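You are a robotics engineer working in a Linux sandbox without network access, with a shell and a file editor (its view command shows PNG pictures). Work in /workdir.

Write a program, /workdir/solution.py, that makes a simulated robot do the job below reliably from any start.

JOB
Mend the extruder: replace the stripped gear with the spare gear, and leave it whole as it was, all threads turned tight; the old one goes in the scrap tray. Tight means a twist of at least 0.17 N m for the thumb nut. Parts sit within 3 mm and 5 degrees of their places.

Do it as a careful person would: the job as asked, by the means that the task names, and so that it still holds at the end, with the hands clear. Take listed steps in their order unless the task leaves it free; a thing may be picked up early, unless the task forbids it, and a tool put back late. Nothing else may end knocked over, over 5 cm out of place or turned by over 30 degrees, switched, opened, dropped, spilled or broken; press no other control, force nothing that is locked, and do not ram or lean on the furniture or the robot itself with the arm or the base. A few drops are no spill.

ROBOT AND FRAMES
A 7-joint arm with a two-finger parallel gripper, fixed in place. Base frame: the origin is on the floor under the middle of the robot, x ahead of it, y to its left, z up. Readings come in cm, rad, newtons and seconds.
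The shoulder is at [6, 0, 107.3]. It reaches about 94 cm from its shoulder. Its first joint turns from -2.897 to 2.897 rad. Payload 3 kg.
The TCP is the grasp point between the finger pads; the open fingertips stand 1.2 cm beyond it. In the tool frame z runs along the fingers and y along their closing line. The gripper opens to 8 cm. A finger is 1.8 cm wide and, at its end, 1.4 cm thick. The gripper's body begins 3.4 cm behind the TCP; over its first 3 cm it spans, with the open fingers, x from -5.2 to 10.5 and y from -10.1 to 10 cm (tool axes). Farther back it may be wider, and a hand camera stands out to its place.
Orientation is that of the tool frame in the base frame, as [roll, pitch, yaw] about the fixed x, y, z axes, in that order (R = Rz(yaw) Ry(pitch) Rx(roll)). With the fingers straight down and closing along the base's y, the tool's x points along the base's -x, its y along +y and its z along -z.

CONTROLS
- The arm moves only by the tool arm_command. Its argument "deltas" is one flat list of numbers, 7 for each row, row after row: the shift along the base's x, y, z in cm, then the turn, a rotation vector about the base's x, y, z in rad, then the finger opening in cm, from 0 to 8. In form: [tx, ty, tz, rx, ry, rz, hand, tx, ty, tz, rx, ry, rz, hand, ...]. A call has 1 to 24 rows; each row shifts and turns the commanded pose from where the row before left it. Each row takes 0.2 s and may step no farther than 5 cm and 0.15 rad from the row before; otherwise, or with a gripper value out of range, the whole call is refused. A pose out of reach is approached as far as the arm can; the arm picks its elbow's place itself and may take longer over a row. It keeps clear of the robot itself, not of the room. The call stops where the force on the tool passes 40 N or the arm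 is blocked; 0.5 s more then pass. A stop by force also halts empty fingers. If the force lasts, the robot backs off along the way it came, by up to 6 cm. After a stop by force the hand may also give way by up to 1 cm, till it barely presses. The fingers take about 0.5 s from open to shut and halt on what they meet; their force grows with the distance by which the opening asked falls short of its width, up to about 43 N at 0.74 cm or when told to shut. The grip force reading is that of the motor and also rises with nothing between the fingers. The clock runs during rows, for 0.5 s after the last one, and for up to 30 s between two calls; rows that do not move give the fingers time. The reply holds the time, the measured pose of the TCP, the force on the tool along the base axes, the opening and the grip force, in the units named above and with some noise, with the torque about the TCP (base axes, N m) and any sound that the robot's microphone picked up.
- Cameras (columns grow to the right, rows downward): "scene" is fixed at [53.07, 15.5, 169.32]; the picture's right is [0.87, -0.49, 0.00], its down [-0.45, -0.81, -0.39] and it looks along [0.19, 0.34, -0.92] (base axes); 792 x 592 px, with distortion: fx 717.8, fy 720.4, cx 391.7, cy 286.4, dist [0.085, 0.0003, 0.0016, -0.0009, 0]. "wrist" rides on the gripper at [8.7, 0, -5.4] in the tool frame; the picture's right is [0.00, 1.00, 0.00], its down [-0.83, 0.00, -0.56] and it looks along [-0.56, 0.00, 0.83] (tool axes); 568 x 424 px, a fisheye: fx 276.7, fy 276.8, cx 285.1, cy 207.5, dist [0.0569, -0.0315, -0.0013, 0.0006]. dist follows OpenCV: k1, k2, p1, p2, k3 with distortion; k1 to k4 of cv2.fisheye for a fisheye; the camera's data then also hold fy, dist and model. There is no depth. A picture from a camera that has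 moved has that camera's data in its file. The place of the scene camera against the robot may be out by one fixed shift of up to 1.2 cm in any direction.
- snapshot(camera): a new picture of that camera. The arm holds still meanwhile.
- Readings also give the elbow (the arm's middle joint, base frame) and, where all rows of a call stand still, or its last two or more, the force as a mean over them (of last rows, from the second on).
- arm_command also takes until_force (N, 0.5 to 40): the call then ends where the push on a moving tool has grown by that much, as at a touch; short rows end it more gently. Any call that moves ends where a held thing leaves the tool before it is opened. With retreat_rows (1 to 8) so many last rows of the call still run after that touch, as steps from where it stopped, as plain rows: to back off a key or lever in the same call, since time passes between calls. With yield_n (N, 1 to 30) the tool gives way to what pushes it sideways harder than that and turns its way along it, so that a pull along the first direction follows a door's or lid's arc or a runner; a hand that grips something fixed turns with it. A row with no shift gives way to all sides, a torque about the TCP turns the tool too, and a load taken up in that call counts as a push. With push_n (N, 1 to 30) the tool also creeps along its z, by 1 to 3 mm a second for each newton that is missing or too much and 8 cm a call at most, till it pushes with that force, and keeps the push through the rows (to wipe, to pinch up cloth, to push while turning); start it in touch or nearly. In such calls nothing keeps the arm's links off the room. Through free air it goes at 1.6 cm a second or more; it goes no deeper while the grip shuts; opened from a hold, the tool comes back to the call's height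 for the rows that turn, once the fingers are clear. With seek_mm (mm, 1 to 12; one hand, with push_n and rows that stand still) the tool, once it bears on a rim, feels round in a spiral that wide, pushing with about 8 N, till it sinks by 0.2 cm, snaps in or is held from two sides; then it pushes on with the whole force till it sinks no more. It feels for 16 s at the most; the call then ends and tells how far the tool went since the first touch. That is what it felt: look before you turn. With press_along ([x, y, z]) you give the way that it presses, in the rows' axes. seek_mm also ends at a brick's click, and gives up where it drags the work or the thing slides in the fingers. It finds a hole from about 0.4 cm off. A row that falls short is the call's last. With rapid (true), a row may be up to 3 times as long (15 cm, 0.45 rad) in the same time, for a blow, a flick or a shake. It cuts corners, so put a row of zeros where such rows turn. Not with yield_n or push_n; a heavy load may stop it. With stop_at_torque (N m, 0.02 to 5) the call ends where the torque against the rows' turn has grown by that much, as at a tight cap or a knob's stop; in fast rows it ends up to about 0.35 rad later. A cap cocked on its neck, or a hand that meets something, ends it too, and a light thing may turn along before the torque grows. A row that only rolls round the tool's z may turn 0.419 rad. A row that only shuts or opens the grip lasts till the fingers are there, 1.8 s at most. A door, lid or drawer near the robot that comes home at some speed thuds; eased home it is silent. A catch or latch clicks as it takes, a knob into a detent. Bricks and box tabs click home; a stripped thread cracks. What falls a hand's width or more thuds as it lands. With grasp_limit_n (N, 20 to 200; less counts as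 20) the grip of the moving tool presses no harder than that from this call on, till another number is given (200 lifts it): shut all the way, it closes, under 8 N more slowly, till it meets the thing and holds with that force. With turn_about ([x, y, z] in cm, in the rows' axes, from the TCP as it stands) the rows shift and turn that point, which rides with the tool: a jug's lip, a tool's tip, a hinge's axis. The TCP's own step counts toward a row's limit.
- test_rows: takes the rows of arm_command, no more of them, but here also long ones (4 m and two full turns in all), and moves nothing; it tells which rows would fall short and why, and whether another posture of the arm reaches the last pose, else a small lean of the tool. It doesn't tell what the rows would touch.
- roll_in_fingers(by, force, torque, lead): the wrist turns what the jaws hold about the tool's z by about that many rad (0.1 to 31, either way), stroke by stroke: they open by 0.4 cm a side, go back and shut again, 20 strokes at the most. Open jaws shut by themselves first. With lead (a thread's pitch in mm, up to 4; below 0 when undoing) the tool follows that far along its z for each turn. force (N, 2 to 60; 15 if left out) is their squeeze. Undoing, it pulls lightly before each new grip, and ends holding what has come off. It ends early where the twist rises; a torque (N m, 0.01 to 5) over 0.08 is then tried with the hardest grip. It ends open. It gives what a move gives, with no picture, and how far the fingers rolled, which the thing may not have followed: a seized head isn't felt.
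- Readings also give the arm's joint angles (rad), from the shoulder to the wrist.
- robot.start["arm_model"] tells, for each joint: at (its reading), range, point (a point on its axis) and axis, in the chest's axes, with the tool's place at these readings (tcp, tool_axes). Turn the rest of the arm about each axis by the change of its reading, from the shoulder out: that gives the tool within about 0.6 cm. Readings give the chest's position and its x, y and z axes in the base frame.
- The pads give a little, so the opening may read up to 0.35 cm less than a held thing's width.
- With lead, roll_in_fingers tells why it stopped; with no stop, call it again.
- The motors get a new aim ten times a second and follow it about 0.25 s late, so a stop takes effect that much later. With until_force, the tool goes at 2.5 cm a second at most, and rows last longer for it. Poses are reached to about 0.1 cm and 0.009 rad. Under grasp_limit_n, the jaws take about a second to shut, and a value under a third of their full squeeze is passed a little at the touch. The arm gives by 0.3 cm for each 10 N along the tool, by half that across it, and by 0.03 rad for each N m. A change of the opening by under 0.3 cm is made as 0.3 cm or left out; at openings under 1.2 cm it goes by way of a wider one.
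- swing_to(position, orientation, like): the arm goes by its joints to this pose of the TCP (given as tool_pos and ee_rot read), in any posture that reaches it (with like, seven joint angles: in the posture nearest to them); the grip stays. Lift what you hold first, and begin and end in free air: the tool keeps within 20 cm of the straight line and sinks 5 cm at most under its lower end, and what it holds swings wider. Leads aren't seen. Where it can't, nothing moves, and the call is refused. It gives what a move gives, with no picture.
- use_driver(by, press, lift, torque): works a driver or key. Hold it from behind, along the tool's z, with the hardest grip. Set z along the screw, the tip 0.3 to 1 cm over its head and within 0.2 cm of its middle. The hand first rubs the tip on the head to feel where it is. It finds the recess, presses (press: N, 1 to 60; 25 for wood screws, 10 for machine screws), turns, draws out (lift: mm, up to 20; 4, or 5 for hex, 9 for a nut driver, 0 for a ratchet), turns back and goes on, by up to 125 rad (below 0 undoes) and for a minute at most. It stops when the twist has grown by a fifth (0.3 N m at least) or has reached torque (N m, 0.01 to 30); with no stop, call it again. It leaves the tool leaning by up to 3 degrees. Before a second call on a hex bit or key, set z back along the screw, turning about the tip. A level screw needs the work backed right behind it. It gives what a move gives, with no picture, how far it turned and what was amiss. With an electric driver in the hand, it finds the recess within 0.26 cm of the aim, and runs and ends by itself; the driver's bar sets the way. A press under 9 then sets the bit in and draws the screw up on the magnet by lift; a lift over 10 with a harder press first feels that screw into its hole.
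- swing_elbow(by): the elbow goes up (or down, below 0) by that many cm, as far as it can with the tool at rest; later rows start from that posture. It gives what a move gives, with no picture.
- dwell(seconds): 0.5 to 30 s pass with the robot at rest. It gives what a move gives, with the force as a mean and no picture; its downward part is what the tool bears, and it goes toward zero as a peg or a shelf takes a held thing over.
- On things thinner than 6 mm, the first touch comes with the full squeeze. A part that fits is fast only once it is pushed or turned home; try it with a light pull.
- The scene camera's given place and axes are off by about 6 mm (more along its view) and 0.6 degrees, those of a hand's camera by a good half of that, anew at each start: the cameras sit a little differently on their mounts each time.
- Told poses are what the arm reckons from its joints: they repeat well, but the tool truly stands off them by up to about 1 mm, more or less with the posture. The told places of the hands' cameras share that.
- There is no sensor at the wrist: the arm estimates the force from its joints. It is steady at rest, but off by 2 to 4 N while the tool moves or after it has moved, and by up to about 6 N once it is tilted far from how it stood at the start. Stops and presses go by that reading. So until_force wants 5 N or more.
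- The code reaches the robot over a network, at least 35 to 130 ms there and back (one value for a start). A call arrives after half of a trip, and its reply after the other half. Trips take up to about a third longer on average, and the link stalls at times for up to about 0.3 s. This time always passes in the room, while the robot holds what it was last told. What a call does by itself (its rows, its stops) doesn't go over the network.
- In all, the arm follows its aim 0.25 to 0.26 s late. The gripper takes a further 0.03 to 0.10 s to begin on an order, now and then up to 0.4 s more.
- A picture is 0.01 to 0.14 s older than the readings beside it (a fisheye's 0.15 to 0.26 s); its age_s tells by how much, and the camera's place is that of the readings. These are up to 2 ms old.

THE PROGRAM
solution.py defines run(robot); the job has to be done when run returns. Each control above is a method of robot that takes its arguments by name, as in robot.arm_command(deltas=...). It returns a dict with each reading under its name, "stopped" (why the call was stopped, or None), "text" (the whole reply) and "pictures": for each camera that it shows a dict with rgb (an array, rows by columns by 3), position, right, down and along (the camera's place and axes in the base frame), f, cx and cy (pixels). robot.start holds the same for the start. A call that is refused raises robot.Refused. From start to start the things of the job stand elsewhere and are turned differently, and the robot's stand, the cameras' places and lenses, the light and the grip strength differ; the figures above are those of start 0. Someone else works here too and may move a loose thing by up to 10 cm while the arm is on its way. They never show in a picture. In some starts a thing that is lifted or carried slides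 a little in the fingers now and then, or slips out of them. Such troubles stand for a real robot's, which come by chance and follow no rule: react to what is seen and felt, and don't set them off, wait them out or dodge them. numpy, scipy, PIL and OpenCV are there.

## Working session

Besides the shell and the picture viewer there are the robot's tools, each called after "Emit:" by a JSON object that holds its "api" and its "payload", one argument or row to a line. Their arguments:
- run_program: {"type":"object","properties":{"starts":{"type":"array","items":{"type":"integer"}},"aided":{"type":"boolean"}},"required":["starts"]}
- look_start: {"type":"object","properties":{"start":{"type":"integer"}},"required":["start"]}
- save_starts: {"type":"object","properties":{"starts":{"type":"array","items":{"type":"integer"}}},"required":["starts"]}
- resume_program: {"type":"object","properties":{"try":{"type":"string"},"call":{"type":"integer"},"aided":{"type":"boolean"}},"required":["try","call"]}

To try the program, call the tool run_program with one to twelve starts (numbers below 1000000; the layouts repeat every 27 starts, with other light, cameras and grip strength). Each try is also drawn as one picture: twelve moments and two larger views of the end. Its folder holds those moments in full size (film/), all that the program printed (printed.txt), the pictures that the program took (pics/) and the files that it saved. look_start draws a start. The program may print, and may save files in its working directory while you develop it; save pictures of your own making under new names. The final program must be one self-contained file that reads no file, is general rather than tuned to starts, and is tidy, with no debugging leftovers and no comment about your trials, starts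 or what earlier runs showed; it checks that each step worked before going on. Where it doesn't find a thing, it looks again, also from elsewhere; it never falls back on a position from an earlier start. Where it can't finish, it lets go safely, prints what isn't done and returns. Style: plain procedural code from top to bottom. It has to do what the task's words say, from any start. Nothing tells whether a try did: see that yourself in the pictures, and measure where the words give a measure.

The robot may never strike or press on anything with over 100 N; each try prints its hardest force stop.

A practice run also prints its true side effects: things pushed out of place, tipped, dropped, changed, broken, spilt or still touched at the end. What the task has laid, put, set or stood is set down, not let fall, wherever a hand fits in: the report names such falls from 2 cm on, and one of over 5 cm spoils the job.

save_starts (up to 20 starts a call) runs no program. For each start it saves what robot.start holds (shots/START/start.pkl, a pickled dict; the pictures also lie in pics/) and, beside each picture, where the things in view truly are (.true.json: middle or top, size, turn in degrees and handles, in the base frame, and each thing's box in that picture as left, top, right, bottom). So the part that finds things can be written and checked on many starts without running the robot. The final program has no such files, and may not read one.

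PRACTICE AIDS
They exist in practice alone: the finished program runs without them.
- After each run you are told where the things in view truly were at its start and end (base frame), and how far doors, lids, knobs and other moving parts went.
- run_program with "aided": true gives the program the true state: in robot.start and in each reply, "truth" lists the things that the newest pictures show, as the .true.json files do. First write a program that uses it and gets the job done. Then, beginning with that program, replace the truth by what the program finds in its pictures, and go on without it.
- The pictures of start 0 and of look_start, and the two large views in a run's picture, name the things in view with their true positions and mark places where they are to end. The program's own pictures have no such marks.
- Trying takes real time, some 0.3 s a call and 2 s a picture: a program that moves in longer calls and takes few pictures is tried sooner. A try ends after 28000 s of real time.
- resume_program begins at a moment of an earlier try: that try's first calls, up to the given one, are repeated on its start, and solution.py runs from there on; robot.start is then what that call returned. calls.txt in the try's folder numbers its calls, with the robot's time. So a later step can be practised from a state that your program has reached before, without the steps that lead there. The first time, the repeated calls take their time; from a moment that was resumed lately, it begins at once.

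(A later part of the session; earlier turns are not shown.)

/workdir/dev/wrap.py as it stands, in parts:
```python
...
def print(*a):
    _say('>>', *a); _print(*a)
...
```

View /tmp/a.jpg

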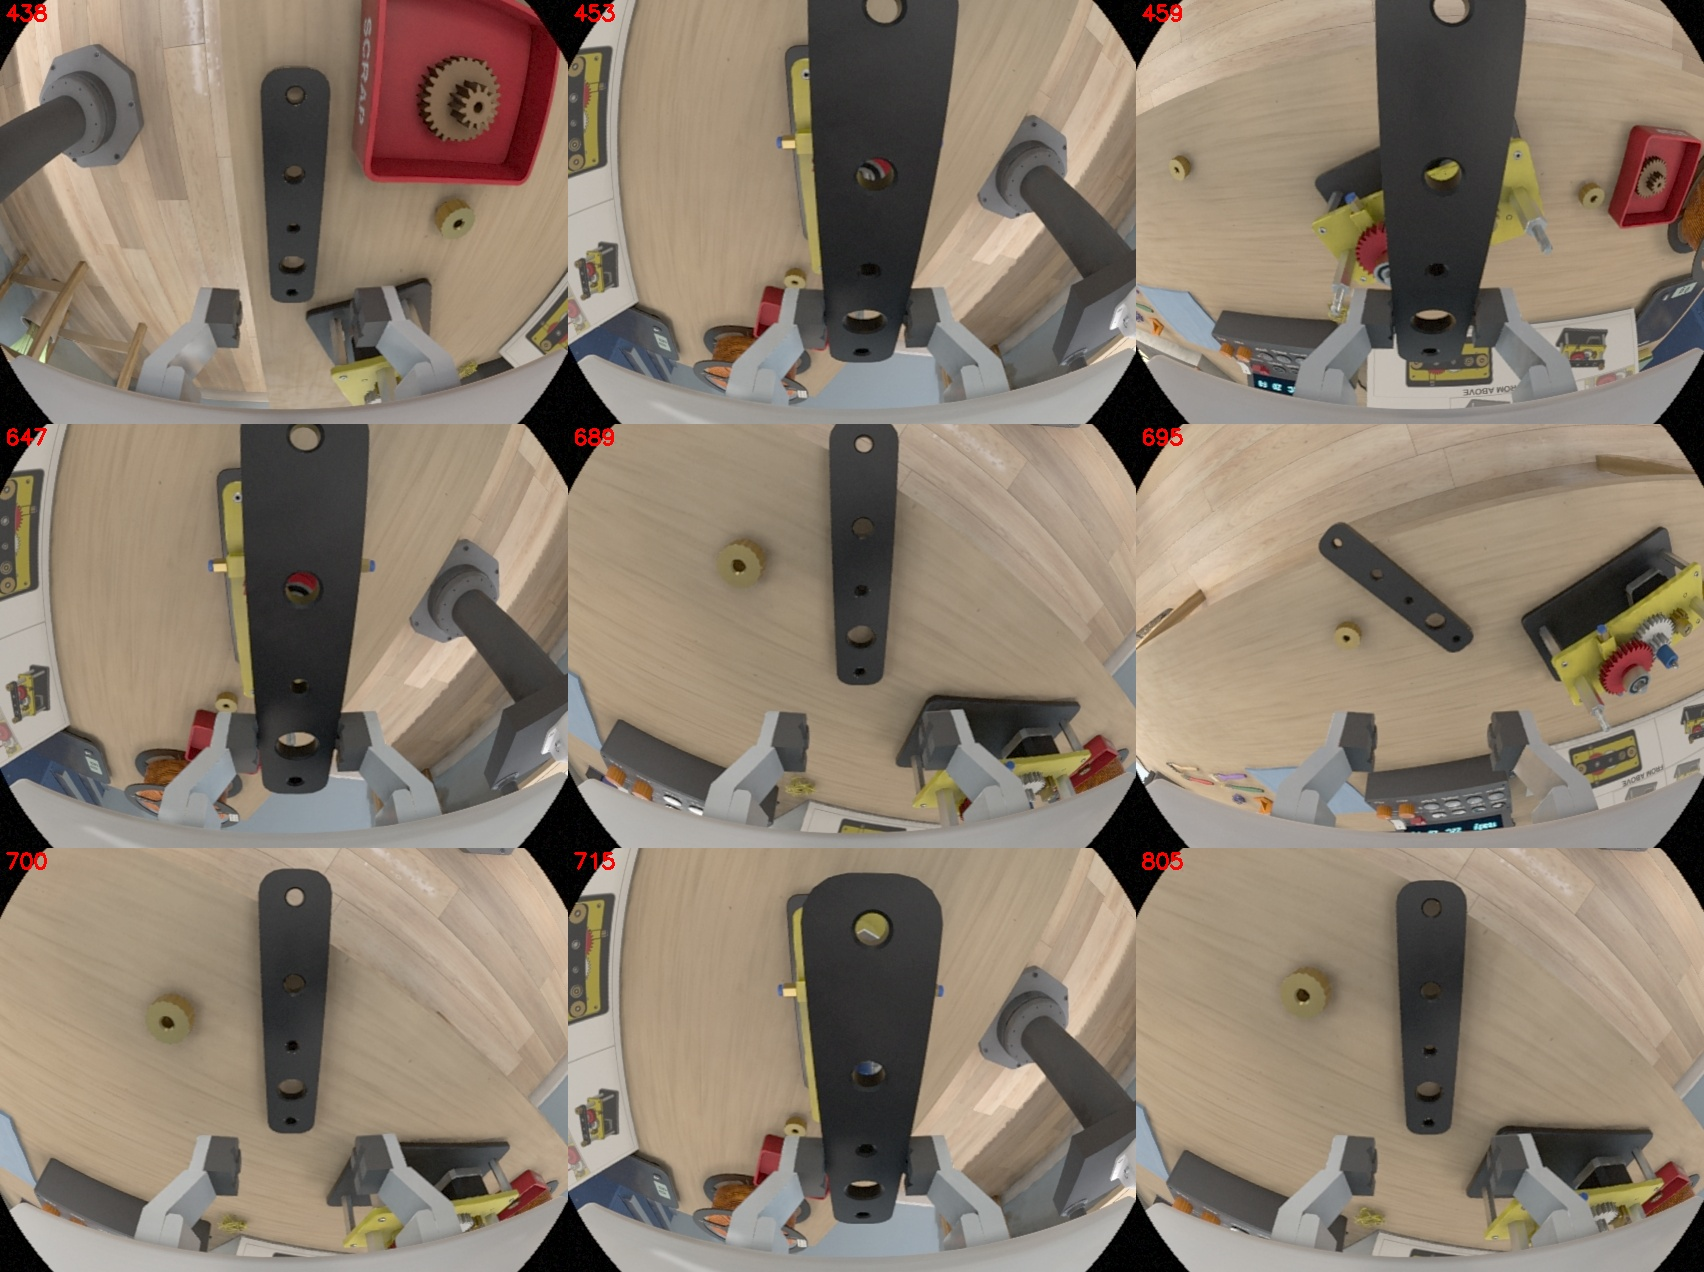

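```bash
cd /workdir && cat src/z_run.py src/c_models.py
```

```text
# ---------------------------------------------------------------- the job

IN_THE_WAY = ["first nut", "second nut", "cover", "spacer", "bearing", "drive gear"]


def set_up(robot):
    state.clear()
    state.update(robot=robot, mount=np.zeros(6), opening=8.0, held=None, fallen=None, edge=None, at={},
                 loose=set(), scrapped=False)
    state["fitted"] = {name: 0.0 for name in SEATS if name != "spare gear"}
    state["raised"] = {name: 0.0 for name in SEATS}
    state["tried grips"] = []
    take_reading(robot.start)
    aim_from_reading()
    camera = robot.start["pictures"]["wrist"]
    state["camera place"] = (np.array(camera["position"]) - state["tcp"]) @ state["tcp axes"]
    state["camera axes"] = np.array([camera["right"], camera["down"], camera["along"]]) @ state["tcp axes"]


def recover():
    """After a mishap, see what the hand still holds and get it clear."""
    if has_slipped():
        state["held"], state["fallen"] = None, state["tcp"].copy()
    if not state["held"] and state["opening"] == 0:
        set_grip(min(state["reading"]["grip_width"] + 1.2, 8))
    feel_to(max(CARRY, state["aim"][2]), 15)
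    if not state["held"]:
        straighten()


def persist(step, *arguments):
    """Do a step, beginning it again after any mishap."""
    for attempt in range(12):
        try:
            if attempt:
                recover()
            return step(*arguments)
        except Mishap as mishap:
            print(f"Trying again: {mishap}.")
    raise Trouble("the same step went wrong again and again")


def bring(name, deliver):
    """Take a part from wherever it is, and deliver it."""
    if state["fallen"] is not None:
        retrieve(name)
        if deliver is park:
            return
    if name in state["fitted"]:
        take_off(name)
    elif state["held"] != name:
        pick_up(name)
    deliver(name)


def get_ready():
    """Find the things, and bring the spare gear and the extruder into easy reach."""
    persist(get_to_know_bench)
    persist(need, "tray")
    persist(need, "spare gear")
    home = state["home"] = state["at"]["stand"].copy()
    too_far = max(radius_of(seat_of(name)) for name in ("first nut", "second nut")) - 79.0
    working_place = polar(radius_of(home) - max(too_far, 0), bearing_of(home), TABLE)
    state["at"]["stand"][:3] = working_place
    plan = plan_grip("spare gear")
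    state["at"]["stand"][:3] = home[:3]
    if plan is None or plan[2]:
        persist(bring, "spare gear", park)
    persist(drag_stand, working_place)


def get_rid_of_stripped_gear():
    """Scrap the stripped gear; should it get out of the hand's reach on its way, the extruder is built up all the same."""
    try:
        persist(bring, "stripped gear", scrap)
    except Trouble as trouble:
        if state["held"] or state["fallen"] is None:
            raise
        print(f"Going on, although {trouble}.")
        state["scrapped"], state["fallen"] = in_tray(state["fallen"]), None


def mend():
    get_ready()
    for name in IN_THE_WAY:
        persist(bring, name, park)
    get_rid_of_stripped_gear()
    for name in ["spare gear", *reversed(IN_THE_WAY)]:
        persist(bring, name, put_on)
    persist(drag_stand, state["home"])
    follow(line(polar(55, bearing_of(state["home"]), 104), bearing_of(state["home"]), 0.0))


def stand_down():
    """Put down whatever the hand holds, on the table or else back on the extruder, and get the hand clear."""
    recover()
    name = state["held"]
    if name and state["fallen"] is not None:
        lay_down(name)
    elif name:
        (park if plan_parking(name, state["lean"]) else put_on)(name)
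    rise()


def run(robot):
    set_up(robot)
    try:
        mend()
    except (Trouble, Mishap) as trouble:
        print(f"Giving up: {trouble}.")
        try:
            persist(stand_down)
        except Trouble as trouble:
            print(f"The hand is not clear: {trouble}.")
    left = [] if state["scrapped"] else ["the stripped gear is not in the tray"]
    left += [f"the {name} is not fitted" for name in ["spare gear", *IN_THE_WAY] if name not in state["fitted"]]
    left += [f"the {name} is not tight" for name in state["loose"]]
    print("Not done: " + "; ".join(left) + "." if left else "The extruder is mended.")

# ---------------------------------------------------------------- the shapes of the things
# A shape is a list of upright prisms: (outline, low, high, name of the top, name of the side).

def disc(radius, at=(0, 0), corners=24):
    return at + radius * unit(np.arange(corners) * 2 * np.pi / corners).T


def slab(half_x, half_y, rounding, at=(0, 0)):
    """A rectangle with round corners; its sides have many points, as the fisheye bends them."""
    points = []
    for quarter, (a, b) in enumerate([(half_x, half_y), (half_y, half_x)] * 2):
        side = np.c_[np.full(9, a), np.linspace(rounding - b, b - rounding, 9)]
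        corner = (a - rounding, b - rounding) + rounding * unit(np.linspace(0, np.pi / 2, 6)[1:-1]).T
        points.append(turned(np.vstack([side, corner]), quarter * np.pi / 2))
    return np.vstack(points) + at


def wheel(teeth, first=0.0):
    """A gear's outline; its first tooth lies so many pitches from the x axis."""
    pitch_radius = 0.075 * teeth
    flank = [(-0.18, -0.14), (0.0, -0.11), (0.15, -0.04), (0.15, 0.04), (0.0, 0.11), (-0.18, 0.14)]
    return np.array([(pitch_radius + out) * unit((k + first) * 2 * np.pi / teeth + across / pitch_radius)
                     for k in range(teeth) for out, across in flank])


def mark(outline, z, name):
    return outline, z, z, name, name


def placed(shape, pose):
    return [(turned(outline, pose[3]) + pose[:2], low + pose[2], high + pose[2], top, side)
            for outline, low, high, top, side in shape]


def gear_shape(colour):
    return [(wheel(28, 0.5), 0, 1.0, colour, colour + " side"), (wheel(12), 1.0, 2.0, colour + " top", colour + " flank"),
            mark(disc(0.24), 0, "bore"), mark(disc(0.24), 2.0, "bore")]


def stand_shape():
    shape = [(slab(8.5, 5.0, 0.8), 0, 0.8, "base", "base side"),
             (slab(7.8, 3.6, 0.62), 5.15, PLATE, "plate", "plate side"),
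             (disc(0.2, (-0.79, 0), 12), PLATE, 9.8, "post", "axle"),
             (disc(0.3, (2.53, 0), 12), PLATE, 9.8, "post", "axle")]
    for x in (-1, 1):
        shape += [(disc(0.58, (6.4 * x, 0), 6), PLATE, 9.1, "post", "post side"),
                  (disc(0.3, (6.4 * x, 0), 12), 9.1, 11.0, "post", "stud"),
                  (slab(0.57, 1.1, 0.05, (3.38, 2.4 * x)), PLATE, 6.47, "plate", "guide"),
                  (slab(0.35, 0.5, 0.05, (3.38, 4.0 * x)), 5.75, 6.35, "fitting", "fitting")]
        for y in (-1, 1):
            screw, ring = (7.0 * x, 2.8 * y), (-3.81 + 1.55 * x, 1.55 * y)
            shape += [(disc(0.5, screw, 8), 0.8, 5.1, "leg", "leg"),
                      (disc(0.29, screw, 12), PLATE, 5.74, "screw", "screw side"),
                      mark(disc(0.13, screw, 12), 5.74, "socket"),
                      mark(disc(0.23, ring, 12), PLATE, "ring"), mark(disc(0.14, ring, 12), PLATE, "plate")]
    return shape


NUT = [(disc(0.85), 0, 0.4, "nut", "nut side"), (disc(1.18), 0.4, 1.4, "nut", "nut side"),
       mark(disc(0.37), 0, "bore"), mark(disc(0.37), 1.4, "bore")]
SHAPES = {
    "stand": stand_shape(),
    "tray": [(slab(4.5, 5.0, 0.7), 0, 2.5, "rim", "tray side"), mark(slab(4.15, 4.65, 0.4), 2.5, "inside")],
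    "pinion": [(wheel(12), 0, 1.0, "pinion", "pinion side"), (disc(0.65), 1.0, 1.9, "pinion", "pinion side")],
    "first nut": NUT,
    "second nut": NUT,
    "cover": [(slab(7.6, 1.5, 1.0), 0, 0.8, "cover", "cover side"), mark(disc(0.78, (-3.81, 0)), 0.8, "window")],
    "spacer": [(disc(0.7), 0, 1.4, "spacer", "spacer side"), mark(disc(0.26), 1.4, "bore")],
    "bearing": [(disc(1.1), 0, 0.9, "steel", "steel side"), mark(disc(0.88), 0.9, "seal"),
                mark(disc(0.58), 0.9, "steel"), mark(disc(0.38), 0.9, "bore")],
    "drive gear": [(disc(0.72), 0, 1.0, "hob", "hob side"), (wheel(32, 0.5), 1.0, 2.0, "drive", "drive side"),
                   (disc(0.8), 2.0, 2.5, "drive", "drive side"), mark(disc(0.36), 0, "bore"), mark(disc(0.36), 2.5, "bore")],
    "stripped gear": gear_shape("brown"),
    "spare gear": gear_shape("white"),
}

FACES = {face: number + 1 for number, face in enumerate(
    sorted({face for shape in SHAPES.values() for prism in shape for face in prism[3:]}))}

# Where each part sits: along the stand, and its foot over the table.
SEATS = {"pinion": (-3.81, PLATE), "stripped gear": (-0.79, PLATE), "spare gear": (-0.79, PLATE),
         "drive gear": (2.53, PLATE), "spacer": (-0.79, 7.6), "bearing": (2.53, 8.1), "cover": (0.0, 9.1),
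         "first nut": (-6.4, 9.9), "second nut": (6.4, 9.9)}

# How each thing shows from afar: a colour, the height of that, and its outline's half size and rounding.
PATCHES = {"stand": ("yellow", PLATE, (7.8, 3.6), 0.6), "tray": ("red", 1.5, (4.5, 5.0), 0.7),
           "first nut": ("brass", 0.9, (1.2, 1.2), 1.2), "second nut": ("brass", 0.9, (1.2, 1.2), 1.2),
           "cover": ("black", 0.6, (7.6, 1.5), 1.0), "spacer": ("blue", 0.8, (0.8, 0.8), 0.8),
           "bearing": ("steel", 0.8, (1.1, 1.1), 1.1), "drive gear": ("red", 1.6, (2.4, 2.4), 2.4),
           "stripped gear": ("brown", 1.0, (2.1, 2.1), 2.1), "spare gear": ("white", 1.0, (2.1, 2.1), 2.1)}

# The turn after which a thing is the same again, and the steps in which its turn is sought. Round things have none.
TURNS = {"stand": (2 * np.pi, np.pi), "tray": (np.pi, np.pi / 2), "cover": (2 * np.pi, np.pi),
         "drive gear": (np.pi / 16, np.pi / 64), "stripped gear": (np.pi / 2, np.pi / 60),
         "spare gear": (np.pi / 2, np.pi / 60)}

# How each part is held: the TCP over its foot, its width between the pads, and the opening to clear it.
GRIPS = {"first nut": (1.55, 2.3, 3.6), "second nut": (1.55, 2.3, 3.6), "cover": (1.35, 2.95, 4.4),
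         "spacer": (1.4, 1.35, 3.0), "bearing": (1.35, 2.13, 3.6), "drive gear": (2.5, 5.03, 6.4),
         "stripped gear": (2.4, 2.0, 3.2), "spare gear": (2.4, 2.0, 3.4)}


def shape_of(name, without=None):
    """A thing's shape as it is now: the stand comes with the parts that sit on it."""
    shape = SHAPES[name]
    if name == "stand":
        for part, turn in state["fitted"].items():
            if part != without:
                shape = shape + placed(SHAPES[part], (SEATS[part][0], 0, SEATS[part][1], turn))
    return shape


def seat_of(name):
    x, y, _, yaw = state["at"]["stand"]
    return np.array([*((x, y) + SEATS[name][0] * unit(yaw)), TABLE + SEATS[name][1]])


# ---------------------------------------------------------------- fitting shapes to pictures

def frame(pose):
    matrix = np.eye(4)
    matrix[:3, :3], matrix[:3, 3] = Rotation.from_euler("z", pose[3]).as_matrix(), pose[:3]
    return matrix


def nudge(twist, pivot):
    """The matrix of a shift and a turn about a pivot."""
    matrix = np.eye(4)
    matrix[:3, :3] = Rotation.from_rotvec(twist[3:]).as_matrix()
    matrix[:3, 3] = twist[:3] + pivot - matrix[:3, :3] @ pivot
    return matrix


def seen_from(view, matrix, mount=None):
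    """From a thing's own frame to that of a view's camera."""
    position, axes = camera_pose(view, mount)
    return np.vstack([np.c_[axes, -axes @ position], (0, 0, 0, 1)]) @ matrix


def corners_of(shape, matrix):
    corners = np.vstack([np.c_[prism[0], np.full(len(prism[0]), z)] for prism in shape for z in prism[1:3]])
    return corners @ matrix[:3, :3].T + matrix[:3, 3]


def paint(view, shape, relative, window=None, scale=1):
    """Which of the FACES each point of a window shows (0 for none), at so many points a pixel."""
    left, top, right, bottom = window or (0, 0, *view["usable"].shape[::-1])
    canvas = np.zeros(((bottom - top) * scale, (right - left) * scale), np.uint8)
    if not shape:
        return canvas
    eye = np.linalg.inv(relative)[2, 3]
    shape = sorted(shape, key=lambda prism: -max(eye - prism[2], prism[1] - eye))
    pixels = (lens(view, corners_of(shape, relative)) - (left, top) + 0.5) * scale - 0.5
    rims = np.split(np.round(pixels * 16).astype(np.int32), np.cumsum([len(prism[0]) for prism in shape for _ in "lh"]))
    for (_, low, high, face, side), lower, upper in zip(shape, rims[::2], rims[1::2]):
        if high > low:
            for quad in np.stack([upper, np.roll(upper, 1, 0), np.roll(lower, 1, 0), lower], 1):
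                cv2.fillConvexPoly(canvas, quad, FACES[side], cv2.LINE_8, 4)
        if not low < eye < high:
            cv2.fillPoly(canvas, [upper if eye > low else lower], FACES[face], cv2.LINE_8, 4)
    return canvas


def among_others(view, name, z):
    """A view made ready for a thing at a height: the other things are its backdrop, or hide it if they are higher."""
    others = {other: pose for other, pose in state["at"].items() if other != name}
    if state["held"] not in (None, name):
        others[state["held"]] = held_pose(view)
    prisms = [prism for other, pose in others.items() for prism in placed(shape_of(other, name), pose)]
    relative = seen_from(view, np.eye(4))
    hidden = cv2.dilate(paint(view, [prism for prism in prisms if prism[1] > z], relative), np.ones((9, 9)))
    backdrop = paint(view, [prism for prism in prisms if prism[1] <= z], relative, None, 3)
    channels = np.dstack([view["channels"], 100 * likeness(view, PATCHES[name][0])]) if name in SEATS else view["channels"]
    return dict(view, usable=view["usable"] * (hidden == 0), backdrop=backdrop, channels=channels)


def compare(view, shape, relative, blur, pivot=None, ways=()):
    """Paint a shape over the view's backdrop, colour the faces to suit the picture, and compare the edges of both.

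    Returns the share of the edges left over by the backdrop that the shape explains, and the normal equations
    for the given ones of the six ways in which it can be nudged.
    """
    corners, limit = corners_of(shape, relative), np.array(view["usable"].shape[::-1])
    pixels = lens(view, corners)
    low = np.clip(pixels.min(0) - 4 * blur - 4, 0, limit - 8).astype(int)
    window = left, top, right, bottom = *low, *np.clip(pixels.max(0) + 4 * blur + 4, low + 8, limit).astype(int)
    size, scale = (right - left, bottom - top), 1 if blur > 3 else 3
    usable = view["usable"][top:bottom, left:right, None].astype(np.float32)
    backdrop = view["backdrop"][3 * top:3 * bottom, 3 * left:3 * right]
    backdrop = backdrop if scale == 3 else backdrop[1::3, 1::3]

    def shrunk(image):
        return cv2.resize(image.astype(np.float32), size, interpolation=cv2.INTER_AREA)

    def edges(image, softness):
        return (smoothed(image, usable, np.hypot(blur, softness)) - smoothed(image, usable, 3 * blur))[near]

    def painted(twist):
        canvas = paint(view, shape, relative @ nudge(twist, pivot), window, scale)
        return np.where(canvas, canvas, backdrop)

    def coloured(canvas):
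        shown = np.nonzero(np.bincount(canvas[::2, ::2].ravel()))[0]
        faces = edges(np.dstack([shrunk(canvas == face) for face in shown]), 0.8)
        palette, weight = np.zeros((len(FACES) + 1, seen.shape[1]), np.float32), 1
        for _ in range(3):
            palette[shown] = np.linalg.solve(faces.T @ (weight * faces) + 0.05 * np.eye(len(shown)), faces.T @ (weight * seen))
            error = seen - faces @ palette[shown]
            spread = (error ** 2).sum(-1, keepdims=True)
            weight = 1 / (1 + spread / (4 * spread.mean()))
        return palette, error, weight

    canvas = paint(view, shape, relative, window, scale)
    near = (cv2.GaussianBlur(shrunk(canvas > 0), (0, 0), 1.5 * blur) > 0.03) & (usable[..., 0] > 0)
    if near.sum() < 30:
        return 0.0, np.zeros((6, 6)), np.zeros(6)
    seen = edges(view["channels"][top:bottom, left:right], 0)
    palette, error, weight = coloured(np.where(canvas, canvas, backdrop))
    slopes = np.zeros((6, *error.shape))
    for k in ways:
        step = 0.6 * blur * np.linalg.norm(corners.mean(0)) / view["f"]
        step /= 1 if k < 3 else np.linalg.norm(corners.std(0))
        ahead, behind = (shrunk(palette[painted(np.eye(6)[k] * way)]) for way in (step, -step))
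        slopes[k] = edges(ahead - behind, 0.8) / (2 * step)
    weighted = (slopes * weight).reshape(6, -1) / ((error ** 2).sum(-1).mean() * 20 * blur ** 2)
    share = 1 - (error ** 2).sum() / (coloured(backdrop)[1] ** 2).sum()
    return share, weighted @ slopes.reshape(6, -1).T, weighted @ error.ravel()


def fit(views, shape, relative_of, guess, doubt, blurs):
    """The values for which the shape, at relative_of(view, values), suits the views best; and how well it suits each.

    Doubt is how far off each value's guess may be; a value without doubt stays.
    """
    guess, doubt = np.array(guess, float), np.array(doubt, float)
    values, pivot = guess.copy(), corners_of(shape, np.eye(4)).mean(0)
    for blur in blurs:
        normal, pull, shares = np.eye(len(values)), (guess - values) / np.maximum(doubt, 1e-9), []
        for view in views:
            relative = relative_of(view, values)
            steps = [np.linalg.solve(relative, relative_of(view, values + 0.001 * way)) for way in np.diag(doubt)]
            twists = 1000 * np.array([[*(step[:3] @ (*pivot, 1) - pivot), *Rotation.from_matrix(step[:3, :3]).as_rotvec()]
                                      for step in steps])
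            share, firmness, push = compare(view, shape, relative, blur, pivot, np.nonzero(abs(twists).max(0) > 1e-4)[0])
            normal, pull, shares = normal + twists @ firmness @ twists.T, pull + twists @ push, shares + [share]
        values += 1.3 * doubt * np.linalg.solve(normal, pull)
    return values, np.array(shares)


def fit_pose(views, name, guess, blurs):
    """The pose of a thing that rests at a known height, and the share of its edges that this explains."""
    pose, shares = fit(views, shape_of(name), lambda view, pose: seen_from(view, frame(pose)),
                       guess, [1, 1, 0, 0.2 * (name in TURNS)], blurs)
    return pose, shares.max()


def poses_round(pose, half, step):
    return [np.array([*place, *pose[2:]]) for place in make_grid(pose, half, step).reshape(-1, 2)]


def best_pose(views, name, poses, blur):
    """Of several poses for a thing, the one that suits the views best."""
    shape = shape_of(name)
    shares = [sum(compare(view, shape, seen_from(view, frame(pose)), blur)[0] for view in views) for pose in poses]
    return np.array(poses[np.argmax(shares)])
```

```bash
cd /workdir && cat dev/env.py; cat src/b_pictures.py | sed -n 60,132p; for n in stand cover "spare gear" "drive gear" spacer bearing "first nut" tray; do echo "$n: $(cat runs/03[37]_start*/trace.txt | grep "sight $n OK" | sed 's/.*share \([0-9.]*\).*/\1/' | sort -n | awk '{a[NR]=$1} END{print NR, a[1], a[int(NR*0.03)+1], a[int(NR*0.1)+1], a[int(NR/2)], a[NR]}')"; done
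```

```text
import glob,sys
sys.path.insert(0,'/workdir/dev')
from data import *
for f in sorted(glob.glob('/workdir/src/[a-y]_*.py')): exec(compile(open(f).read(),f,'exec'),globals())
state['mount']=np.zeros(6)
state['camera place']=np.array([8.67,0,-5.34]); state['camera axes']=np.array([[0,1,0],[-.8268,0,-.5625],[-.5625,0,.8268]])
np.set_printoptions(precision=2,suppress=True,linewidth=200)
    hand = [[(x, y, -3.7) for x in (-9, 4.1) for y in (side, side + 1)] for side in range(-14, 14)]
    for side in (-1, 1):
        pad = [(x, side * (opening / 2 + y), z) for x in (-1.1, 1.1) for y in (-0.1, 1.7) for z in (-1.3, 1.4)]
        link = [(x, side * (opening / 2 + y), z) for x in (-1.4, 1.4)
                for y, z in ((0.9, -0.6), (1.8, 0.4), (4.9, -2.0), (5.2, -4.0), (1.2, -4.0))]
        hand += [pad, link]
    for corners in hand:
        q = (np.array(corners) - state["camera place"]) @ state["camera axes"].T - state["mount"][:3]
        cv2.fillConvexPoly(view["usable"], cv2.convexHull(lens(view, q).astype(np.int32)), 0)


def likeness(view, colour):
    """How much each pixel looks like a colour, from 0 to 1."""
    if colour not in view:
        warm, yellow, light = np.moveaxis(view["tint"], -1, 0)
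        limits = {
            "wood": [(0.1 - abs(warm - 0.02)) / 0.03, (0.17 - abs(yellow - 0.04)) / 0.05, (light + 0.95) / 0.2],
            "yellow": [(yellow - 0.3) / 0.2, (0.08 - warm) / 0.08],
            "red": [(warm - 0.45) / 0.3, (0.15 - yellow) / 0.2],
            "black": [(-0.7 - light) / 0.3, (0.1 - yellow) / 0.15, (0.15 - warm) / 0.15],
            "white": [(-0.2 - warm - yellow) / 0.1, (warm + 0.32) / 0.08, (light + 0.25) / 0.3],
            "blue": [(-0.6 - warm - yellow) / 0.3],
            "brass": [(yellow - 0.12) / 0.12, (0.35 - warm) / 0.1],
            "steel": [(-0.1 - warm - yellow) / 0.15, (0.9 + warm + yellow) / 0.2],
            "brown": [(warm - 0.05) / 0.06, (0.55 - warm) / 0.1, (0.25 - yellow) / 0.1, (-0.3 - light) / 0.25],
        }[colour]
        view[colour] = np.clip(np.min(limits, axis=0), 0, 1).astype(np.float32)
    return view[colour]


def plan_view(view, image, grid, z):
    """An image laid out on a level grid of places at height z, and where it could be seen."""
    pixels = project(view, np.dstack([grid, np.full(grid.shape[:2], z)])).astype(np.float32)
    seen = cv2.remap(view["usable"], pixels[..., 0], pixels[..., 1], cv2.INTER_NEAREST)
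    return cv2.remap(image, pixels[..., 0], pixels[..., 1], cv2.INTER_LINEAR), seen.astype(np.float32)


def colour_map(views, colour, grid, z):
    """The mean likeness to a colour, over the views that show each place."""
    maps = [plan_view(view, likeness(view, colour), grid, z) for view in views]
    return sum(value * seen for value, seen in maps) / np.maximum(sum(seen for _, seen in maps), 1)


def make_grid(centre, half, cell):
    steps = np.arange(-round(half / cell), round(half / cell) + 1) * cell
    return np.dstack(np.meshgrid(centre[0] + steps, centre[1] + steps))


def mean_within(values, stencil):
    return cv2.filter2D(values, -1, (stencil / stencil.sum()).astype(np.float32), borderType=cv2.BORDER_CONSTANT)


def smoothed(image, weight, sigma):
    """An image blurred over its weighted pixels alone."""
    blurred = cv2.GaussianBlur(image * weight, (0, 0), sigma).reshape(image.shape)
    return blurred / (cv2.GaussianBlur(weight, (0, 0), sigma).reshape(weight.shape) + 1e-6)


def spot(views, colour, z, half_size, rounding, centre, reach):
    """Rough poses of patches of a colour with that outline at that height, each with a score, the best first."""
    cell = 0.4
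    grid = make_grid(centre, reach, cell)
    found = colour_map(views, colour, grid, TABLE + z)
    yaws = np.radians(np.arange(0, 180, 5)) if max(half_size) > rounding else [0.0]
    scores = []
    for yaw in yaws:
        local = abs(turned(make_grid((0, 0), np.hypot(*half_size) + 2.5, cell), -yaw))
        outside = np.linalg.norm(np.maximum(local - half_size + rounding, 0), axis=-1) - rounding
        scores.append(mean_within(found, outside < 0) - 1.5 * mean_within(found, abs(outside - 1.4) < 0.8))
    best, turn = np.max(scores, 0), np.argmax(scores, 0)
    peaks = np.argwhere((best == ndimage.maximum_filter(best, 11)) & (best > 0.15))
    spots = [(np.array([*grid[row, column], TABLE, yaws[turn[row, column]]]), best[row, column]) for row, column in peaks]
    return sorted(spots, key=lambda found: -found[1])[:4]
stand: 389 0.34 0.57 0.61 0.67 0.90
cover: 111 0.34 0.42 0.59 0.83 0.92
spare gear: 112 0.50 0.55 0.62 0.76 0.90
drive gear: 86 0.38 0.43 0.50 0.65 0.74
spacer: 100 0.35 0.57 0.60 0.72 0.88
bearing: 101 0.65 0.73 0.76 0.85 0.97
first nut: 96 0.56 0.62 0.65 0.77 0.96
tray: 70 0.36 0.65 0.72 0.80 0.88
```

```bash
cd /workdir && python3 - <<'E'
import re,glob
for f in sorted(glob.glob('runs/0[23]*_start*/trace.txt')):
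    if f<'runs/026': continue
    for l in open(f):
        m=re.match(r'(\d+) \S+ sight (.*) OK z (\d+) share (\S+) \[.*?\] err \[\s*(\S+)\s+(\S+)\s*\] yaw (\S+) tilt (\S+)',l)
        if m and (max(abs(float(m[5])),abs(float(m[6])))>0.3 or float(m[4])<0.5): print(f[5:-10],m[1],m[2],'z',m[3],'share',m[4],'err',m[5],m[6],'yaw',m[7],'tilt',m[8])
E
echo; for f in runs/03[37]_start*/trace.txt; do grep -A1 "done pick_up cover" $f | grep "sight stand" | cut -c1-50; done
```

```text
026_start150 383 stripped gear z 91 share 0.50 err -0.32 -0.1 yaw -14.8 tilt 0.0
026_start150 393 stripped gear z 91 share 0.54 err -0.35 -0.12 yaw -14.9 tilt 0.0
026_start150 403 stripped gear z 91 share 0.45 err -0.3 -0.1 yaw -6.1 tilt 0.0
026_start150 413 stripped gear z 91 share 0.42 err -0.3 -0.1 yaw 9.9 tilt 0.0
026_start150 423 stripped gear z 91 share 0.50 err -0.32 -0.12 yaw -25.1 tilt 0.0
026_start150 433 stripped gear z 91 share 0.50 err -0.33 -0.09 yaw 44.4 tilt 0.0
026_start150 487 stripped gear z 91 share 0.52 err -0.38 -0.1 yaw 16.7 tilt 0.0
026_start150 497 stripped gear z 91 share 0.58 err -0.33 -0.08 yaw 35.4 tilt 0.0
026_start150 507 stripped gear z 91 share 0.47 err -0.32 -0.07 yaw 7.3 tilt 0.0
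026_start150 517 stripped gear z 91 share 0.52 err -0.32 -0.07 yaw 34.2 tilt 0.0
026_start150 527 stripped gear z 91 share 0.52 err -0.38 -0.05 yaw 24.1 tilt 0.0
026_start150 591 stripped gear z 91 share 0.53 err -0.37 -0.11 yaw 10.7 tilt 0.0
026_start150 601 stripped gear z 91 share 0.48 err -0.28 -0.07 yaw -5.1 tilt 0.0
026_start150 664 stripped gear z 91 share 0.53 err -0.34 -0.08 yaw -42.9 tilt 0.0
026_start150 674 stripped gear z 91 share 0.57 err -0.36 -0.08 yaw 44.1 tilt 0.0
026_start150 684 stripped gear z 91 share 0.59 err -0.36 -0.1 yaw -17.8 tilt 0.0
026_start150 694 stripped gear z 91 share 0.57 err -0.38 -0.07 yaw -41.6 tilt 0.0
026_start150 704 stripped gear z 91 share 0.61 err -0.37 -0.08 yaw 24.8 tilt 0.0
026_start150 714 stripped gear z 91 share 0.60 err -0.36 -0.09 yaw -27.6 tilt 0.0
026_start150 757 stripped gear z 91 share 0.53 err -0.35 -0.11 yaw 12.4 tilt 0.0
026_start150 762 stripped gear z 84 share 0.36 err 0.11 -0.07 yaw -1.2 tilt 0.0
026_start150 773 stripped gear z 91 share 0.50 err -0.32 -0.12 yaw -2.2 tilt 0.0
026_start150 783 stripped gear z 91 share 0.50 err -0.35 -0.11 yaw 36.3 tilt 0.0
026_start150 793 stripped gear z 91 share 0.50 err -0.31 -0.1 yaw -2.9 tilt 0.0
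026_start150 803 stripped gear z 91 share 0.50 err -0.37 -0.11 yaw -27.4 tilt 0.0
026_start150 846 stripped gear z 91 share 0.54 err -0.35 -0.11 yaw -27.3 tilt 0.0
026_start150 856 stripped gear z 91 share 0.53 err -0.36 -0.13 yaw 20.9 tilt 0.0
026_start150 866 stripped gear z 91 share 0.52 err -0.39 -0.1 yaw -4.5 tilt 0.0
026_start150 876 stripped gear z 91 share 0.56 err -0.34 -0.11 yaw -3.6 tilt 0.0
026_start150 886 stripped gear z 91 share 0.56 err -0.31 -0.11 yaw -2.8 tilt 0.0
026_start150 896 stripped gear z 91 share 0.49 err -0.33 -0.11 yaw -9.8 tilt 0.0
026_start150 941 stripped gear z 91 share 0.49 err -0.32 -0.07 yaw -11.1 tilt 0.0
026_start150 951 stripped gear z 91 share 0.50 err -0.33 -0.06 yaw -1.1 tilt 0.0
026_start150 961 stripped gear z 91 share 0.50 err -0.36 -0.06 yaw 1.6 tilt 0.0
026_start150 971 stripped gear z 91 share 0.47 err -0.32 -0.09 yaw 21.5 tilt 0.0
026_start150 981 stripped gear z 91 share 0.45 err -0.33 -0.06 yaw 11.9 tilt 0.0
026_start150 991 stripped gear z 91 share 0.50 err -0.34 -0.03 yaw -24.9 tilt 0.0
026_start151 405 stripped gear z 84 share 0.36 err 0.03 0.02 yaw -26.0 tilt 0.0
026_start151 458 stripped gear z 91 share 0.49 err -0.04 -0.06 yaw 0.6 tilt 0.0
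026_start151 468 stripped gear z 91 share 0.49 err -0.06 -0.06 yaw 39.0 tilt 0.0
026_start151 478 stripped gear z 91 share 0.45 err -0.06 -0.05 yaw -25.1 tilt 0.0
026_start151 488 stripped gear z 91 share 0.48 err -0.07 -0.03 yaw -25.9 tilt 0.0
026_start151 498 stripped gear z 91 share 0.44 err -0.11 -0.05 yaw 38.5 tilt 0.0
026_start151 508 stripped gear z 91 share 0.45 err -0.09 -0.08 yaw -38.0 tilt 0.0
026_start151 737 stripped gear z 91 share 0.49 err -0.08 -0.06 yaw 26.1 tilt 0.0
026_start151 757 stripped gear z 91 share 0.42 err -0.1 -0.04 yaw 26.6 tilt 0.0
026_start151 767 stripped gear z 91 share 0.42 err -0.09 -0.04 yaw -25.7 tilt 0.0
026_start151 777 stripped gear z 91 share 0.46 err -0.11 -0.06 yaw 25.5 tilt 0.0
026_start154 459 stripped gear z 84 share 0.38 err -0.09 -0.01 yaw 0.7 tilt 0.0
026_start154 464 stripped gear z 91 share 0.49 err -0.15 -0.05 yaw -13.3 tilt 0.0
026_start154 469 stripped gear z 84 share 0.34 err -0.08 -0.02 yaw -25.5 tilt 0.0
026_start154 475 stripped gear z 84 share 0.37 err -0.12 -0.02 yaw -25.4 tilt 0.0
026_start154 510 spare gear z 84 share 0.48 err -0.01 -0.05 yaw 0.2 tilt 0.0
026_start218 36 tray z 91 share 0.39 err -0.58 0.7 yaw 89.7 tilt 0.0
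026_start218 57 stand z 91 share 0.47 err -0.04 0.04 yaw -0.3 tilt 0.0
026_start218 321 spacer z 83 share 0.66 err 5.25 19.96 yaw 0.0 tilt 0.0
026_start218 344 bearing z 83 share 0.81 err -11.42 -2.78 yaw -0.0 tilt 0.0
026_start218 531 drive gear z 91 share 0.70 err -18.27 -14.61 yaw -4.3 tilt 0.0
026_start218 536 drive gear z 85 share 0.63 err -18.87 -13.74 yaw -4.6 tilt 0.0
026_start218 571 bearing z 91 share 0.96 err -11.14 3.71 yaw -0.0 tilt 0.0
026_start218 576 bearing z 83 share 0.87 err -11.58 1.79 yaw -0.0 tilt 0.0
026_start218 629 bearing z 83 share 0.87 err -12.59 3.99 yaw 0.0 tilt 0.0
026_start218 634 bearing z 91 share 0.92 err -12.31 4.78 yaw 0.0 tilt 0.0
026_start218 639 bearing z 83 share 0.85 err -12.55 4.04 yaw 0.0 tilt 0.0
026_start218 694 bearing z 91 share 0.95 err -11.28 11.91 yaw -0.0 tilt 0.0
026_start218 699 bearing z 83 share 0.87 err -12.28 10.87 yaw -0.0 tilt 0.0
026_start218 725 spacer z 91 share 0.69 err -20.62 0.38 yaw 0.0 tilt 0.0
026_start218 730 spacer z 83 share 0.63 err -12.23 -16.53 yaw 0.0 tilt 0.0
026_start218 734 spacer z 83 share 0.64 err -8.8 -18.6 yaw 0.0 tilt 0.0
026_start218 788 spacer z 91 share 0.68 err -10.97 11.21 yaw -0.0 tilt 0.0
026_start218 793 spacer z 83 share 0.63 err -13.84 7.36 yaw -0.0 tilt 0.0
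026_start218 849 spacer z 91 share 0.70 err -11.09 11.21 yaw -0.0 tilt 0.0
026_start218 854 spacer z 83 share 0.62 err -13.93 7.31 yaw -0.0 tilt 0.0
026_start218 909 spacer z 91 share 0.67 err -11.04 11.05 yaw -0.0 tilt 0.0
026_start218 914 spacer z 83 share 0.64 err -13.82 7.19 yaw -0.0 tilt 0.0
027_start221 29 tray z 91 share 0.40 err 0.45 0.79 yaw 89.8 tilt 0.0
027_start221 396 tray z 91 share 0.45 err 0.46 0.75 yaw 89.8 tilt 0.0
027_start221 452 stripped gear z 91 share 0.47 err -0.18 0.08 yaw 39.9 tilt 0.0
027_start221 477 tray z 91 share 0.48 err 0.46 0.76 yaw 89.9 tilt 0.0
027_start233 395 spacer z 91 share 0.74 err -3. 19.89 yaw 0.0 tilt 0.0
027_start233 458 bearing z 91 share 0.93 err -5.75 16.03 yaw 0.0 tilt 0.0
027_start233 480 drive gear z 84 share 0.62 err -11.49 -3.85 yaw 2.6 tilt 0.0
027_start233 783 spare gear z 91 share 0.77 err -2.33 -0.15 yaw 12.0 tilt 0.0
027_start233 787 spare gear z 91 share 0.73 err -2.31 -0.13 yaw -13.6 tilt 0.0
027_start233 792 spare gear z 84 share 0.64 err -1.58 1.72 yaw -39.8 tilt 0.0
027_start240 361 stripped gear z 85 share 0.35 err -0.01 -0.04 yaw 0.3 tilt 0.0
027_start240 622 first nut z 84 share 0.49 err 0.04 0.08 yaw -0.0 tilt 0.0
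030_start230 78 spacer z 91 share 0.73 err -0.1 -0.33 yaw 0.0 tilt 156.0
033_start271 530 stripped gear z 91 share 0.46 err -0.27 0.03 yaw 41.7 tilt 0.0
033_start271 534 stripped gear z 91 share 0.47 err -0.23 0.02 yaw 27.4 tilt 0.0
033_start271 544 stripped gear z 91 share 0.52 err -0.34 0. yaw -11.7 tilt 0.0
033_start277 559 stripped gear z 84 share 0.41 err -0.08 0.07 yaw 0.0 tilt 0.0
033_start279 353 stand z 91 share 0.49 err 0.02 0.03 yaw 0.1 tilt 0.0
033_start279 379 stand z 91 share 0.49 err 0.01 0.02 yaw 0.1 tilt 0.0
033_start279 489 drive gear z 84 share 0.49 err 0.01 -0.02 yaw -0.0 tilt 0.0
033_start280 500 spacer z 83 share 0.35 err -1.02 -0.23 yaw 0.0 tilt 0.0
033_start280 884 stand z 91 share 0.48 err 0.02 -0.05 yaw 0.4 tilt 0.0
033_start280 952 stand z 91 share 0.49 err 0.03 -0.1 yaw -0.3 tilt 0.0
033_start280 1020 stand z 91 share 0.47 err -0.03 -0.03 yaw -0.4 tilt 0.0
033_start286 344 drive gear z 91 share 0.38 err 0.2 0.12 yaw -0.8 tilt 30.0
033_start286 354 drive gear z 91 share 0.40 err 0.08 0. yaw -4.0 tilt 30.0
033_start291 351 stripped gear z 84 share 0.35 err 0.04 -0. yaw -26.7 tilt 0.0
037_start491 29 tray z 91 share 0.36 err 0.35 0.79 yaw 89.9 tilt 0.0
037_start491 238 tray z 91 share 0.44 err 0.38 0.76 yaw -89.8 tilt 0.0
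037_start496 497 stand z 91 share 0.49 err -0.04 -0.05 yaw 0.2 tilt 0.0
037_start497 314 drive gear z 84 share 0.48 err 0. -0.05 yaw -0.2 tilt 0.0
037_start497 417 cover z 91 share 0.42 err -0.53 -2.25 yaw 0.4 tilt 0.0
037_start497 422 cover z 83 share 0.34 err -2.25 -0.03 yaw 0.5 tilt 0.0
037_start497 480 cover z 83 share 0.36 err -2.11 -0.06 yaw 0.1 tilt 0.0
037_start497 486 cover z 91 share 0.47 err -0.79 -0.89 yaw 0.2 tilt 0.0
037_start497 491 cover z 83 share 0.42 err -0.87 -0.02 yaw 0.2 tilt 0.0
037_start503 370 drive gear z 84 share 0.45 err -0.07 0.03 yaw -0.1 tilt 0.0
037_start512 50 stand z 91 share 0.43 err -0.01 -0.09 yaw -0.3 tilt 0.0
037_start512 647 stand z 91 share 0.34 err -0.07 0.02 yaw -0.5 tilt 0.0
037_start512 689 cover z 84 share 0.45 err 2.72 -0.02 yaw -0.1 tilt 0.0
037_start512 695 cover z 91 share 0.46 err 1.2 1.34 yaw -0.1 tilt 0.0
037_start512 700 cover z 83 share 0.48 err 1.4 -0.03 yaw -0.1 tilt 0.0
037_start512 763 stand z 91 share 0.36 err -0.04 0.02 yaw -0.5 tilt 0.0
037_start512 805 cover z 84 share 0.49 err 0.93 -0.02 yaw -0.2 tilt 0.0
037_start530 306 drive gear z 84 share 0.43 err -0.04 0.02 yaw 0.2 tilt 0.0
037_start530 378 drive gear z 84 share 0.44 err -0.01 0.01 yaw 0.2 tilt 0.0

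761 1568s sight stand OK z 91 share 0.84 [50.58 49
844 1550s sight stand OK z 91 share 0.87 [57.04 58
763 1478s sight stand OK z 91 share 0.88 [51.44 47
738 1483s sight stand OK z 91 share 0.68 [52.53 41
703 1301s sight stand OK z 91 share 0.86 [49.09 60
648 1270s sight stand OK z 91 share 0.76 [59.48 50
785 1477s sight stand OK z 91 share 0.82 [64.7  47
932 1810s sight stand OK z 91 share 0.80 [41.03 64
968 1854s sight stand OK z 91 share 0.80 [59.95 38
857 1553s sight stand OK z 91 share 0.81 [54.99 53
739 1357s sight stand OK z 91 share 0.90 [59.58 50
524 1016s sight stand OK z 91 share 0.78 [67.5  40
430 820s sight stand OK z 91 share 0.84 [57.09 58.
487 892s sight stand OK z 91 share 0.82 [73.87 30.
404 733s sight stand OK z 91 share 0.77 [59.25 50.
436 848s sight stand OK z 91 share 0.78 [52.13 60.
505 958s sight stand OK z 91 share 0.77 [52.16 60.
573 1064s sight stand OK z 91 share 0.79 [52.14 60
503 902s sight stand OK z 91 share 0.82 [64.88 47.
406 773s sight stand OK z 91 share 0.77 [60.11 38.
510 936s sight stand OK z 91 share 0.84 [64.17 47.
424 779s sight stand OK z 91 share 0.85 [54.76 53.
446 834s sight stand OK z 91 share 0.86 [51.04 36.
453 848s sight stand FAILED z 91 share 0.35 [63.44
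715 1280s sight stand FAILED z 91 share 0.28 [63.4
864 1522s sight stand OK z 91 share 0.73 [63.42 50
515 1022s sight stand OK z 91 share 0.82 [64.16 47
```

```bash
cd /workdir && ls dev; sed -n 60,120p dev/wrap.py; cat dev/u.py | head -50; sed -n 1,58p src/b_pictures.py
```

```text
bench.py
calls.py
cam.py
data.py
e1.py
e10.py
e11.py
e12.py
e13.py
e2.py
e3.py
e4.py
e5.py
e6.py
e7.py
e8.py
e9.py
env.py
fk.py
h.py
inject.py
l.py
lib0.py
lib1.py
mk2.py
mk3.py
mkb.py
mkl.py
mkres.py
mont.py
r12.sh
res.py
s1.py
sh.sh
t10.py
t11.py
t12.py
t13.py
t14.py
t15.py
t16.py
t17.py
t18.py
t19.py
t2.py
t20.py
t21.py
t22.py
t23.py
t24.py
t25.py
t26.py
t27.py
t28.py
t29.py
t3.py
t30.py
t30b.py
t31.py
t32.py
t33.py
t34.py
t35.py
t36.py
t37.py
t38.py
t4.py
t5.py
t6.py
t7.py
t8.py
t9.py
t_edge.py
u.py
wrap.py
_spy('fit_fallen', lambda r, v, name, p: _say('fallen?', name, p.round(1), '->', (r[0] @ (*widest_of(name)[0], 1))[:3].round(1), 'tilt %.0f share %.2f' % (np.degrees(np.arccos(r[0][2, 2])), r[1]), _tt(name, p)))
_spy('plan_salvage', lambda r, name, m, room, margin, up: _say('salvage', name, margin, up, r and (r[0].round(1), np.round(r[1:], 2))))
_spy('calibrate', lambda r, s: _say('calib', len(r), (state['mount'] * [1, 1, 1, 1e3, 1e3, 1e3]).round(2)))
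_spy('plan_raking', lambda r, *a: _say('salvage rake', r))
_spy('feel_way', lambda r, z, *a: r and _say('touch', _stack(), 'goal %.2f' % z[2], state['tcp'], state['reading']['ft_force']))
_spy('plan_parking', lambda r, *a: _say('parking', a[0], r and (r[0].round(1), '%.2f lean %.2f' % (r[1], a[1]))))
_spy('stands_ready', lambda r, name, m: _say('ready?', name, r))
for _n in ('take_off', 'pick_up', 'park', 'scrap', 'put_on', 'undo_nut', 'do_up_nut', 'thread_on', 'retrieve', 'lay_down'):
    _spy(_n, lambda r, name, _n=_n: _say('done', _n, name, r if r is not None else '', state['tcp'], 'share %.2f' % _last['share'] if _n == 'scrap' else ''))
_print = print
def print(*a):
    _say('>>', *a); _print(*a)
_run = run
def run(robot):
    np.set_printoptions(precision=2, suppress=True, linewidth=200)
    t0 = _time.time()
    try:
        _run(Proxy(robot))
    finally:
        _pk.dump(LOG, open('log.pkl', 'wb')); open('trace.txt', 'w').write('\n'.join(_out) + '\n')
        _print('real %.0f cpu %.0f sim %.0f calls %d' % (_time.time() - t0, _time.process_time(), state['reading']['time_s'], len(LOG)))
# offline replay of a try without log: pictures only
exec(open('h.py').read())
import json,os,copy
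def pics(run):
    out={}
    for f in sorted(glob.glob(f'/workdir/runs/{run}/pics/*_wrist.json')):
        p=json.load(open(f)); p['rgb']=cv2.imread(f[:-4]+'png')[...,::-1].copy(); out[int(os.path.basename(f)[:-11])]=p
    return out
def tcp_of(p):
    A=np.array([p['right'],p['down'],p['along']]); axes=A.T@state['camera axes']
    return np.array(p['position'])-axes@state['camera place'],axes
def view_of(p,op=8):
    v=make_view(p,op); t,a=tcp_of(p); v['hand']=np.array([*t,heading_of(a)]); return v
def rebuild(P,stand):
    K=sorted(P)[1:11]; V=[view_of(P[k]) for k in K]
    state.update(mount=np.zeros(6),at={},held=None,fallen=None,edge=None,heading=0.,lean=0.,opening=8.)
    state['fitted']={n:0. for n in SEATS if n!='spare gear'}; state['raised']={n:0. for n in SEATS}; state['tried grips']=[]
    values=[*stand,0,0,0,0,0,0]
    for blurs in ((5,5,3.5,3.5,2,2),(3.5,2,2,1.2,1.2)):
        values,sh=fit(V[5:],shape_of('stand'),lambda view,values:seen_from(view,frame(values[:4]),values[4:]),values,[1,1,0,.1,.3,.3,.6,.006,.006,.006],blurs)
    state['at']['stand'],state['mount']=values[:4],values[4:]; map_bench(V,values[:4]); return V
def mapim(booked=(),k=5,half=36):
    shapes=[placed(shape_of(m),p) for m,p in state['at'].items()]
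    H=np.max([state['heights'],*map(heights_of,shapes)],0)
    im=cv2.applyColorMap(np.uint8(np.clip(H*20+(H>0)*40,0,255)),cv2.COLORMAP_INFERNO); r=radius_of(state['grid'])
    for s in booked: im[heights_of(s)>0]=(255,160,0)
    im[abs(r-78.5)<.25]=(0,255,0); im[abs(inland(state['grid']))<.25]=(255,255,0)
    c=len(im)//2; im=im[c-2*half:c+2*half,c-2*half:c+2*half][::-1]
    return cv2.resize(im,None,fx=k,fy=k,interpolation=0)

# ---------------------------------------------------------------- pictures

def make_view(picture, opening=None):
    """A picture with its colours taken relative to the wood, and a mask of its usable pixels."""
    view = dict(picture)
    view["axes"] = np.array([picture["right"], picture["down"], picture["along"]], float)
    view["position"] = np.array(picture["position"], float)
    logs = np.log(cv2.GaussianBlur(picture["rgb"].astype(np.float32), (0, 0), 0.7) + 8)
    tint = np.dstack([logs[..., 0] - logs[..., 1], logs[..., 1] - logs[..., 2], logs.mean(-1)])
    woody = (abs(tint[..., 0] - 0.22) < 0.2) & (abs(tint[..., 1] - 0.3) < 0.22) & (tint[..., 2] > 3.6)
    view["tint"] = tint - np.median(tint[woody] if woody.any() else tint.reshape(-1, 3), axis=0)
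    red, green, blue = np.moveaxis(picture["rgb"].astype(np.float32), -1, 0)
    view["channels"] = np.dstack([(red + green + blue) / 3, 1.5 * (red - green), 1.5 * (green - blue)])
    view["usable"] = np.ones(tint.shape[:2], np.uint8)
    view["backdrop"] = np.zeros(3 * np.array(tint.shape[:2]), np.uint8)
    if picture["model"] == "fisheye":
        mask_hand(view, opening)
    return view


def lens(view, q):
    """Pixels of points that are given in the camera's own frame."""
    k = view["dist"]
    if view["model"] == "fisheye":
        r = np.hypot(q[..., 0], q[..., 1]) + 1e-9
        angle = np.minimum(np.arctan2(r, q[..., 2]), 1.5)
        a2 = angle * angle
        scale = angle * (1 + a2 * (k[0] + a2 * (k[1] + a2 * (k[2] + a2 * k[3])))) / r
        x, y = q[..., 0] * scale, q[..., 1] * scale
    else:
        depth = np.maximum(q[..., 2], 1.0)
        x, y = np.clip(q[..., 0] / depth, -1.2, 1.2), np.clip(q[..., 1] / depth, -1.2, 1.2)
        r2 = x * x + y * y
        scale = 1 + r2 * (k[0] + r2 * (k[1] + r2 * k[4]))
        x, y = (x * scale + 2 * k[2] * x * y + k[3] * (r2 + 2 * x * x),
                y * scale + k[2] * (r2 + 2 * y * y) + 2 * k[3] * x * y)
    return np.stack([view["f"] * x + view["cx"], view["fy"] * y + view["cy"]], -1)


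def camera_pose(view, mount=None):
    """The camera's place and axes; the hand camera's are corrected by the error of its mount."""
    if view["model"] != "fisheye":
        return view["position"], view["axes"]
    mount = state["mount"] if mount is None else mount
    return (view["position"] + mount[:3] @ view["axes"],
            Rotation.from_rotvec(mount[3:]).as_matrix() @ view["axes"])


def project(view, points, mount=None):
    position, axes = camera_pose(view, mount)
    return lens(view, (np.asarray(points, float) - position) @ axes.T)


def mask_hand(view, opening):
    """Take the fingers, the gripper's body and the dark corners out of the usable pixels."""
    rows, columns = np.indices(view["usable"].shape)
    off_axis = np.hypot(columns - view["cx"], rows - view["cy"]) / view["f"]
```

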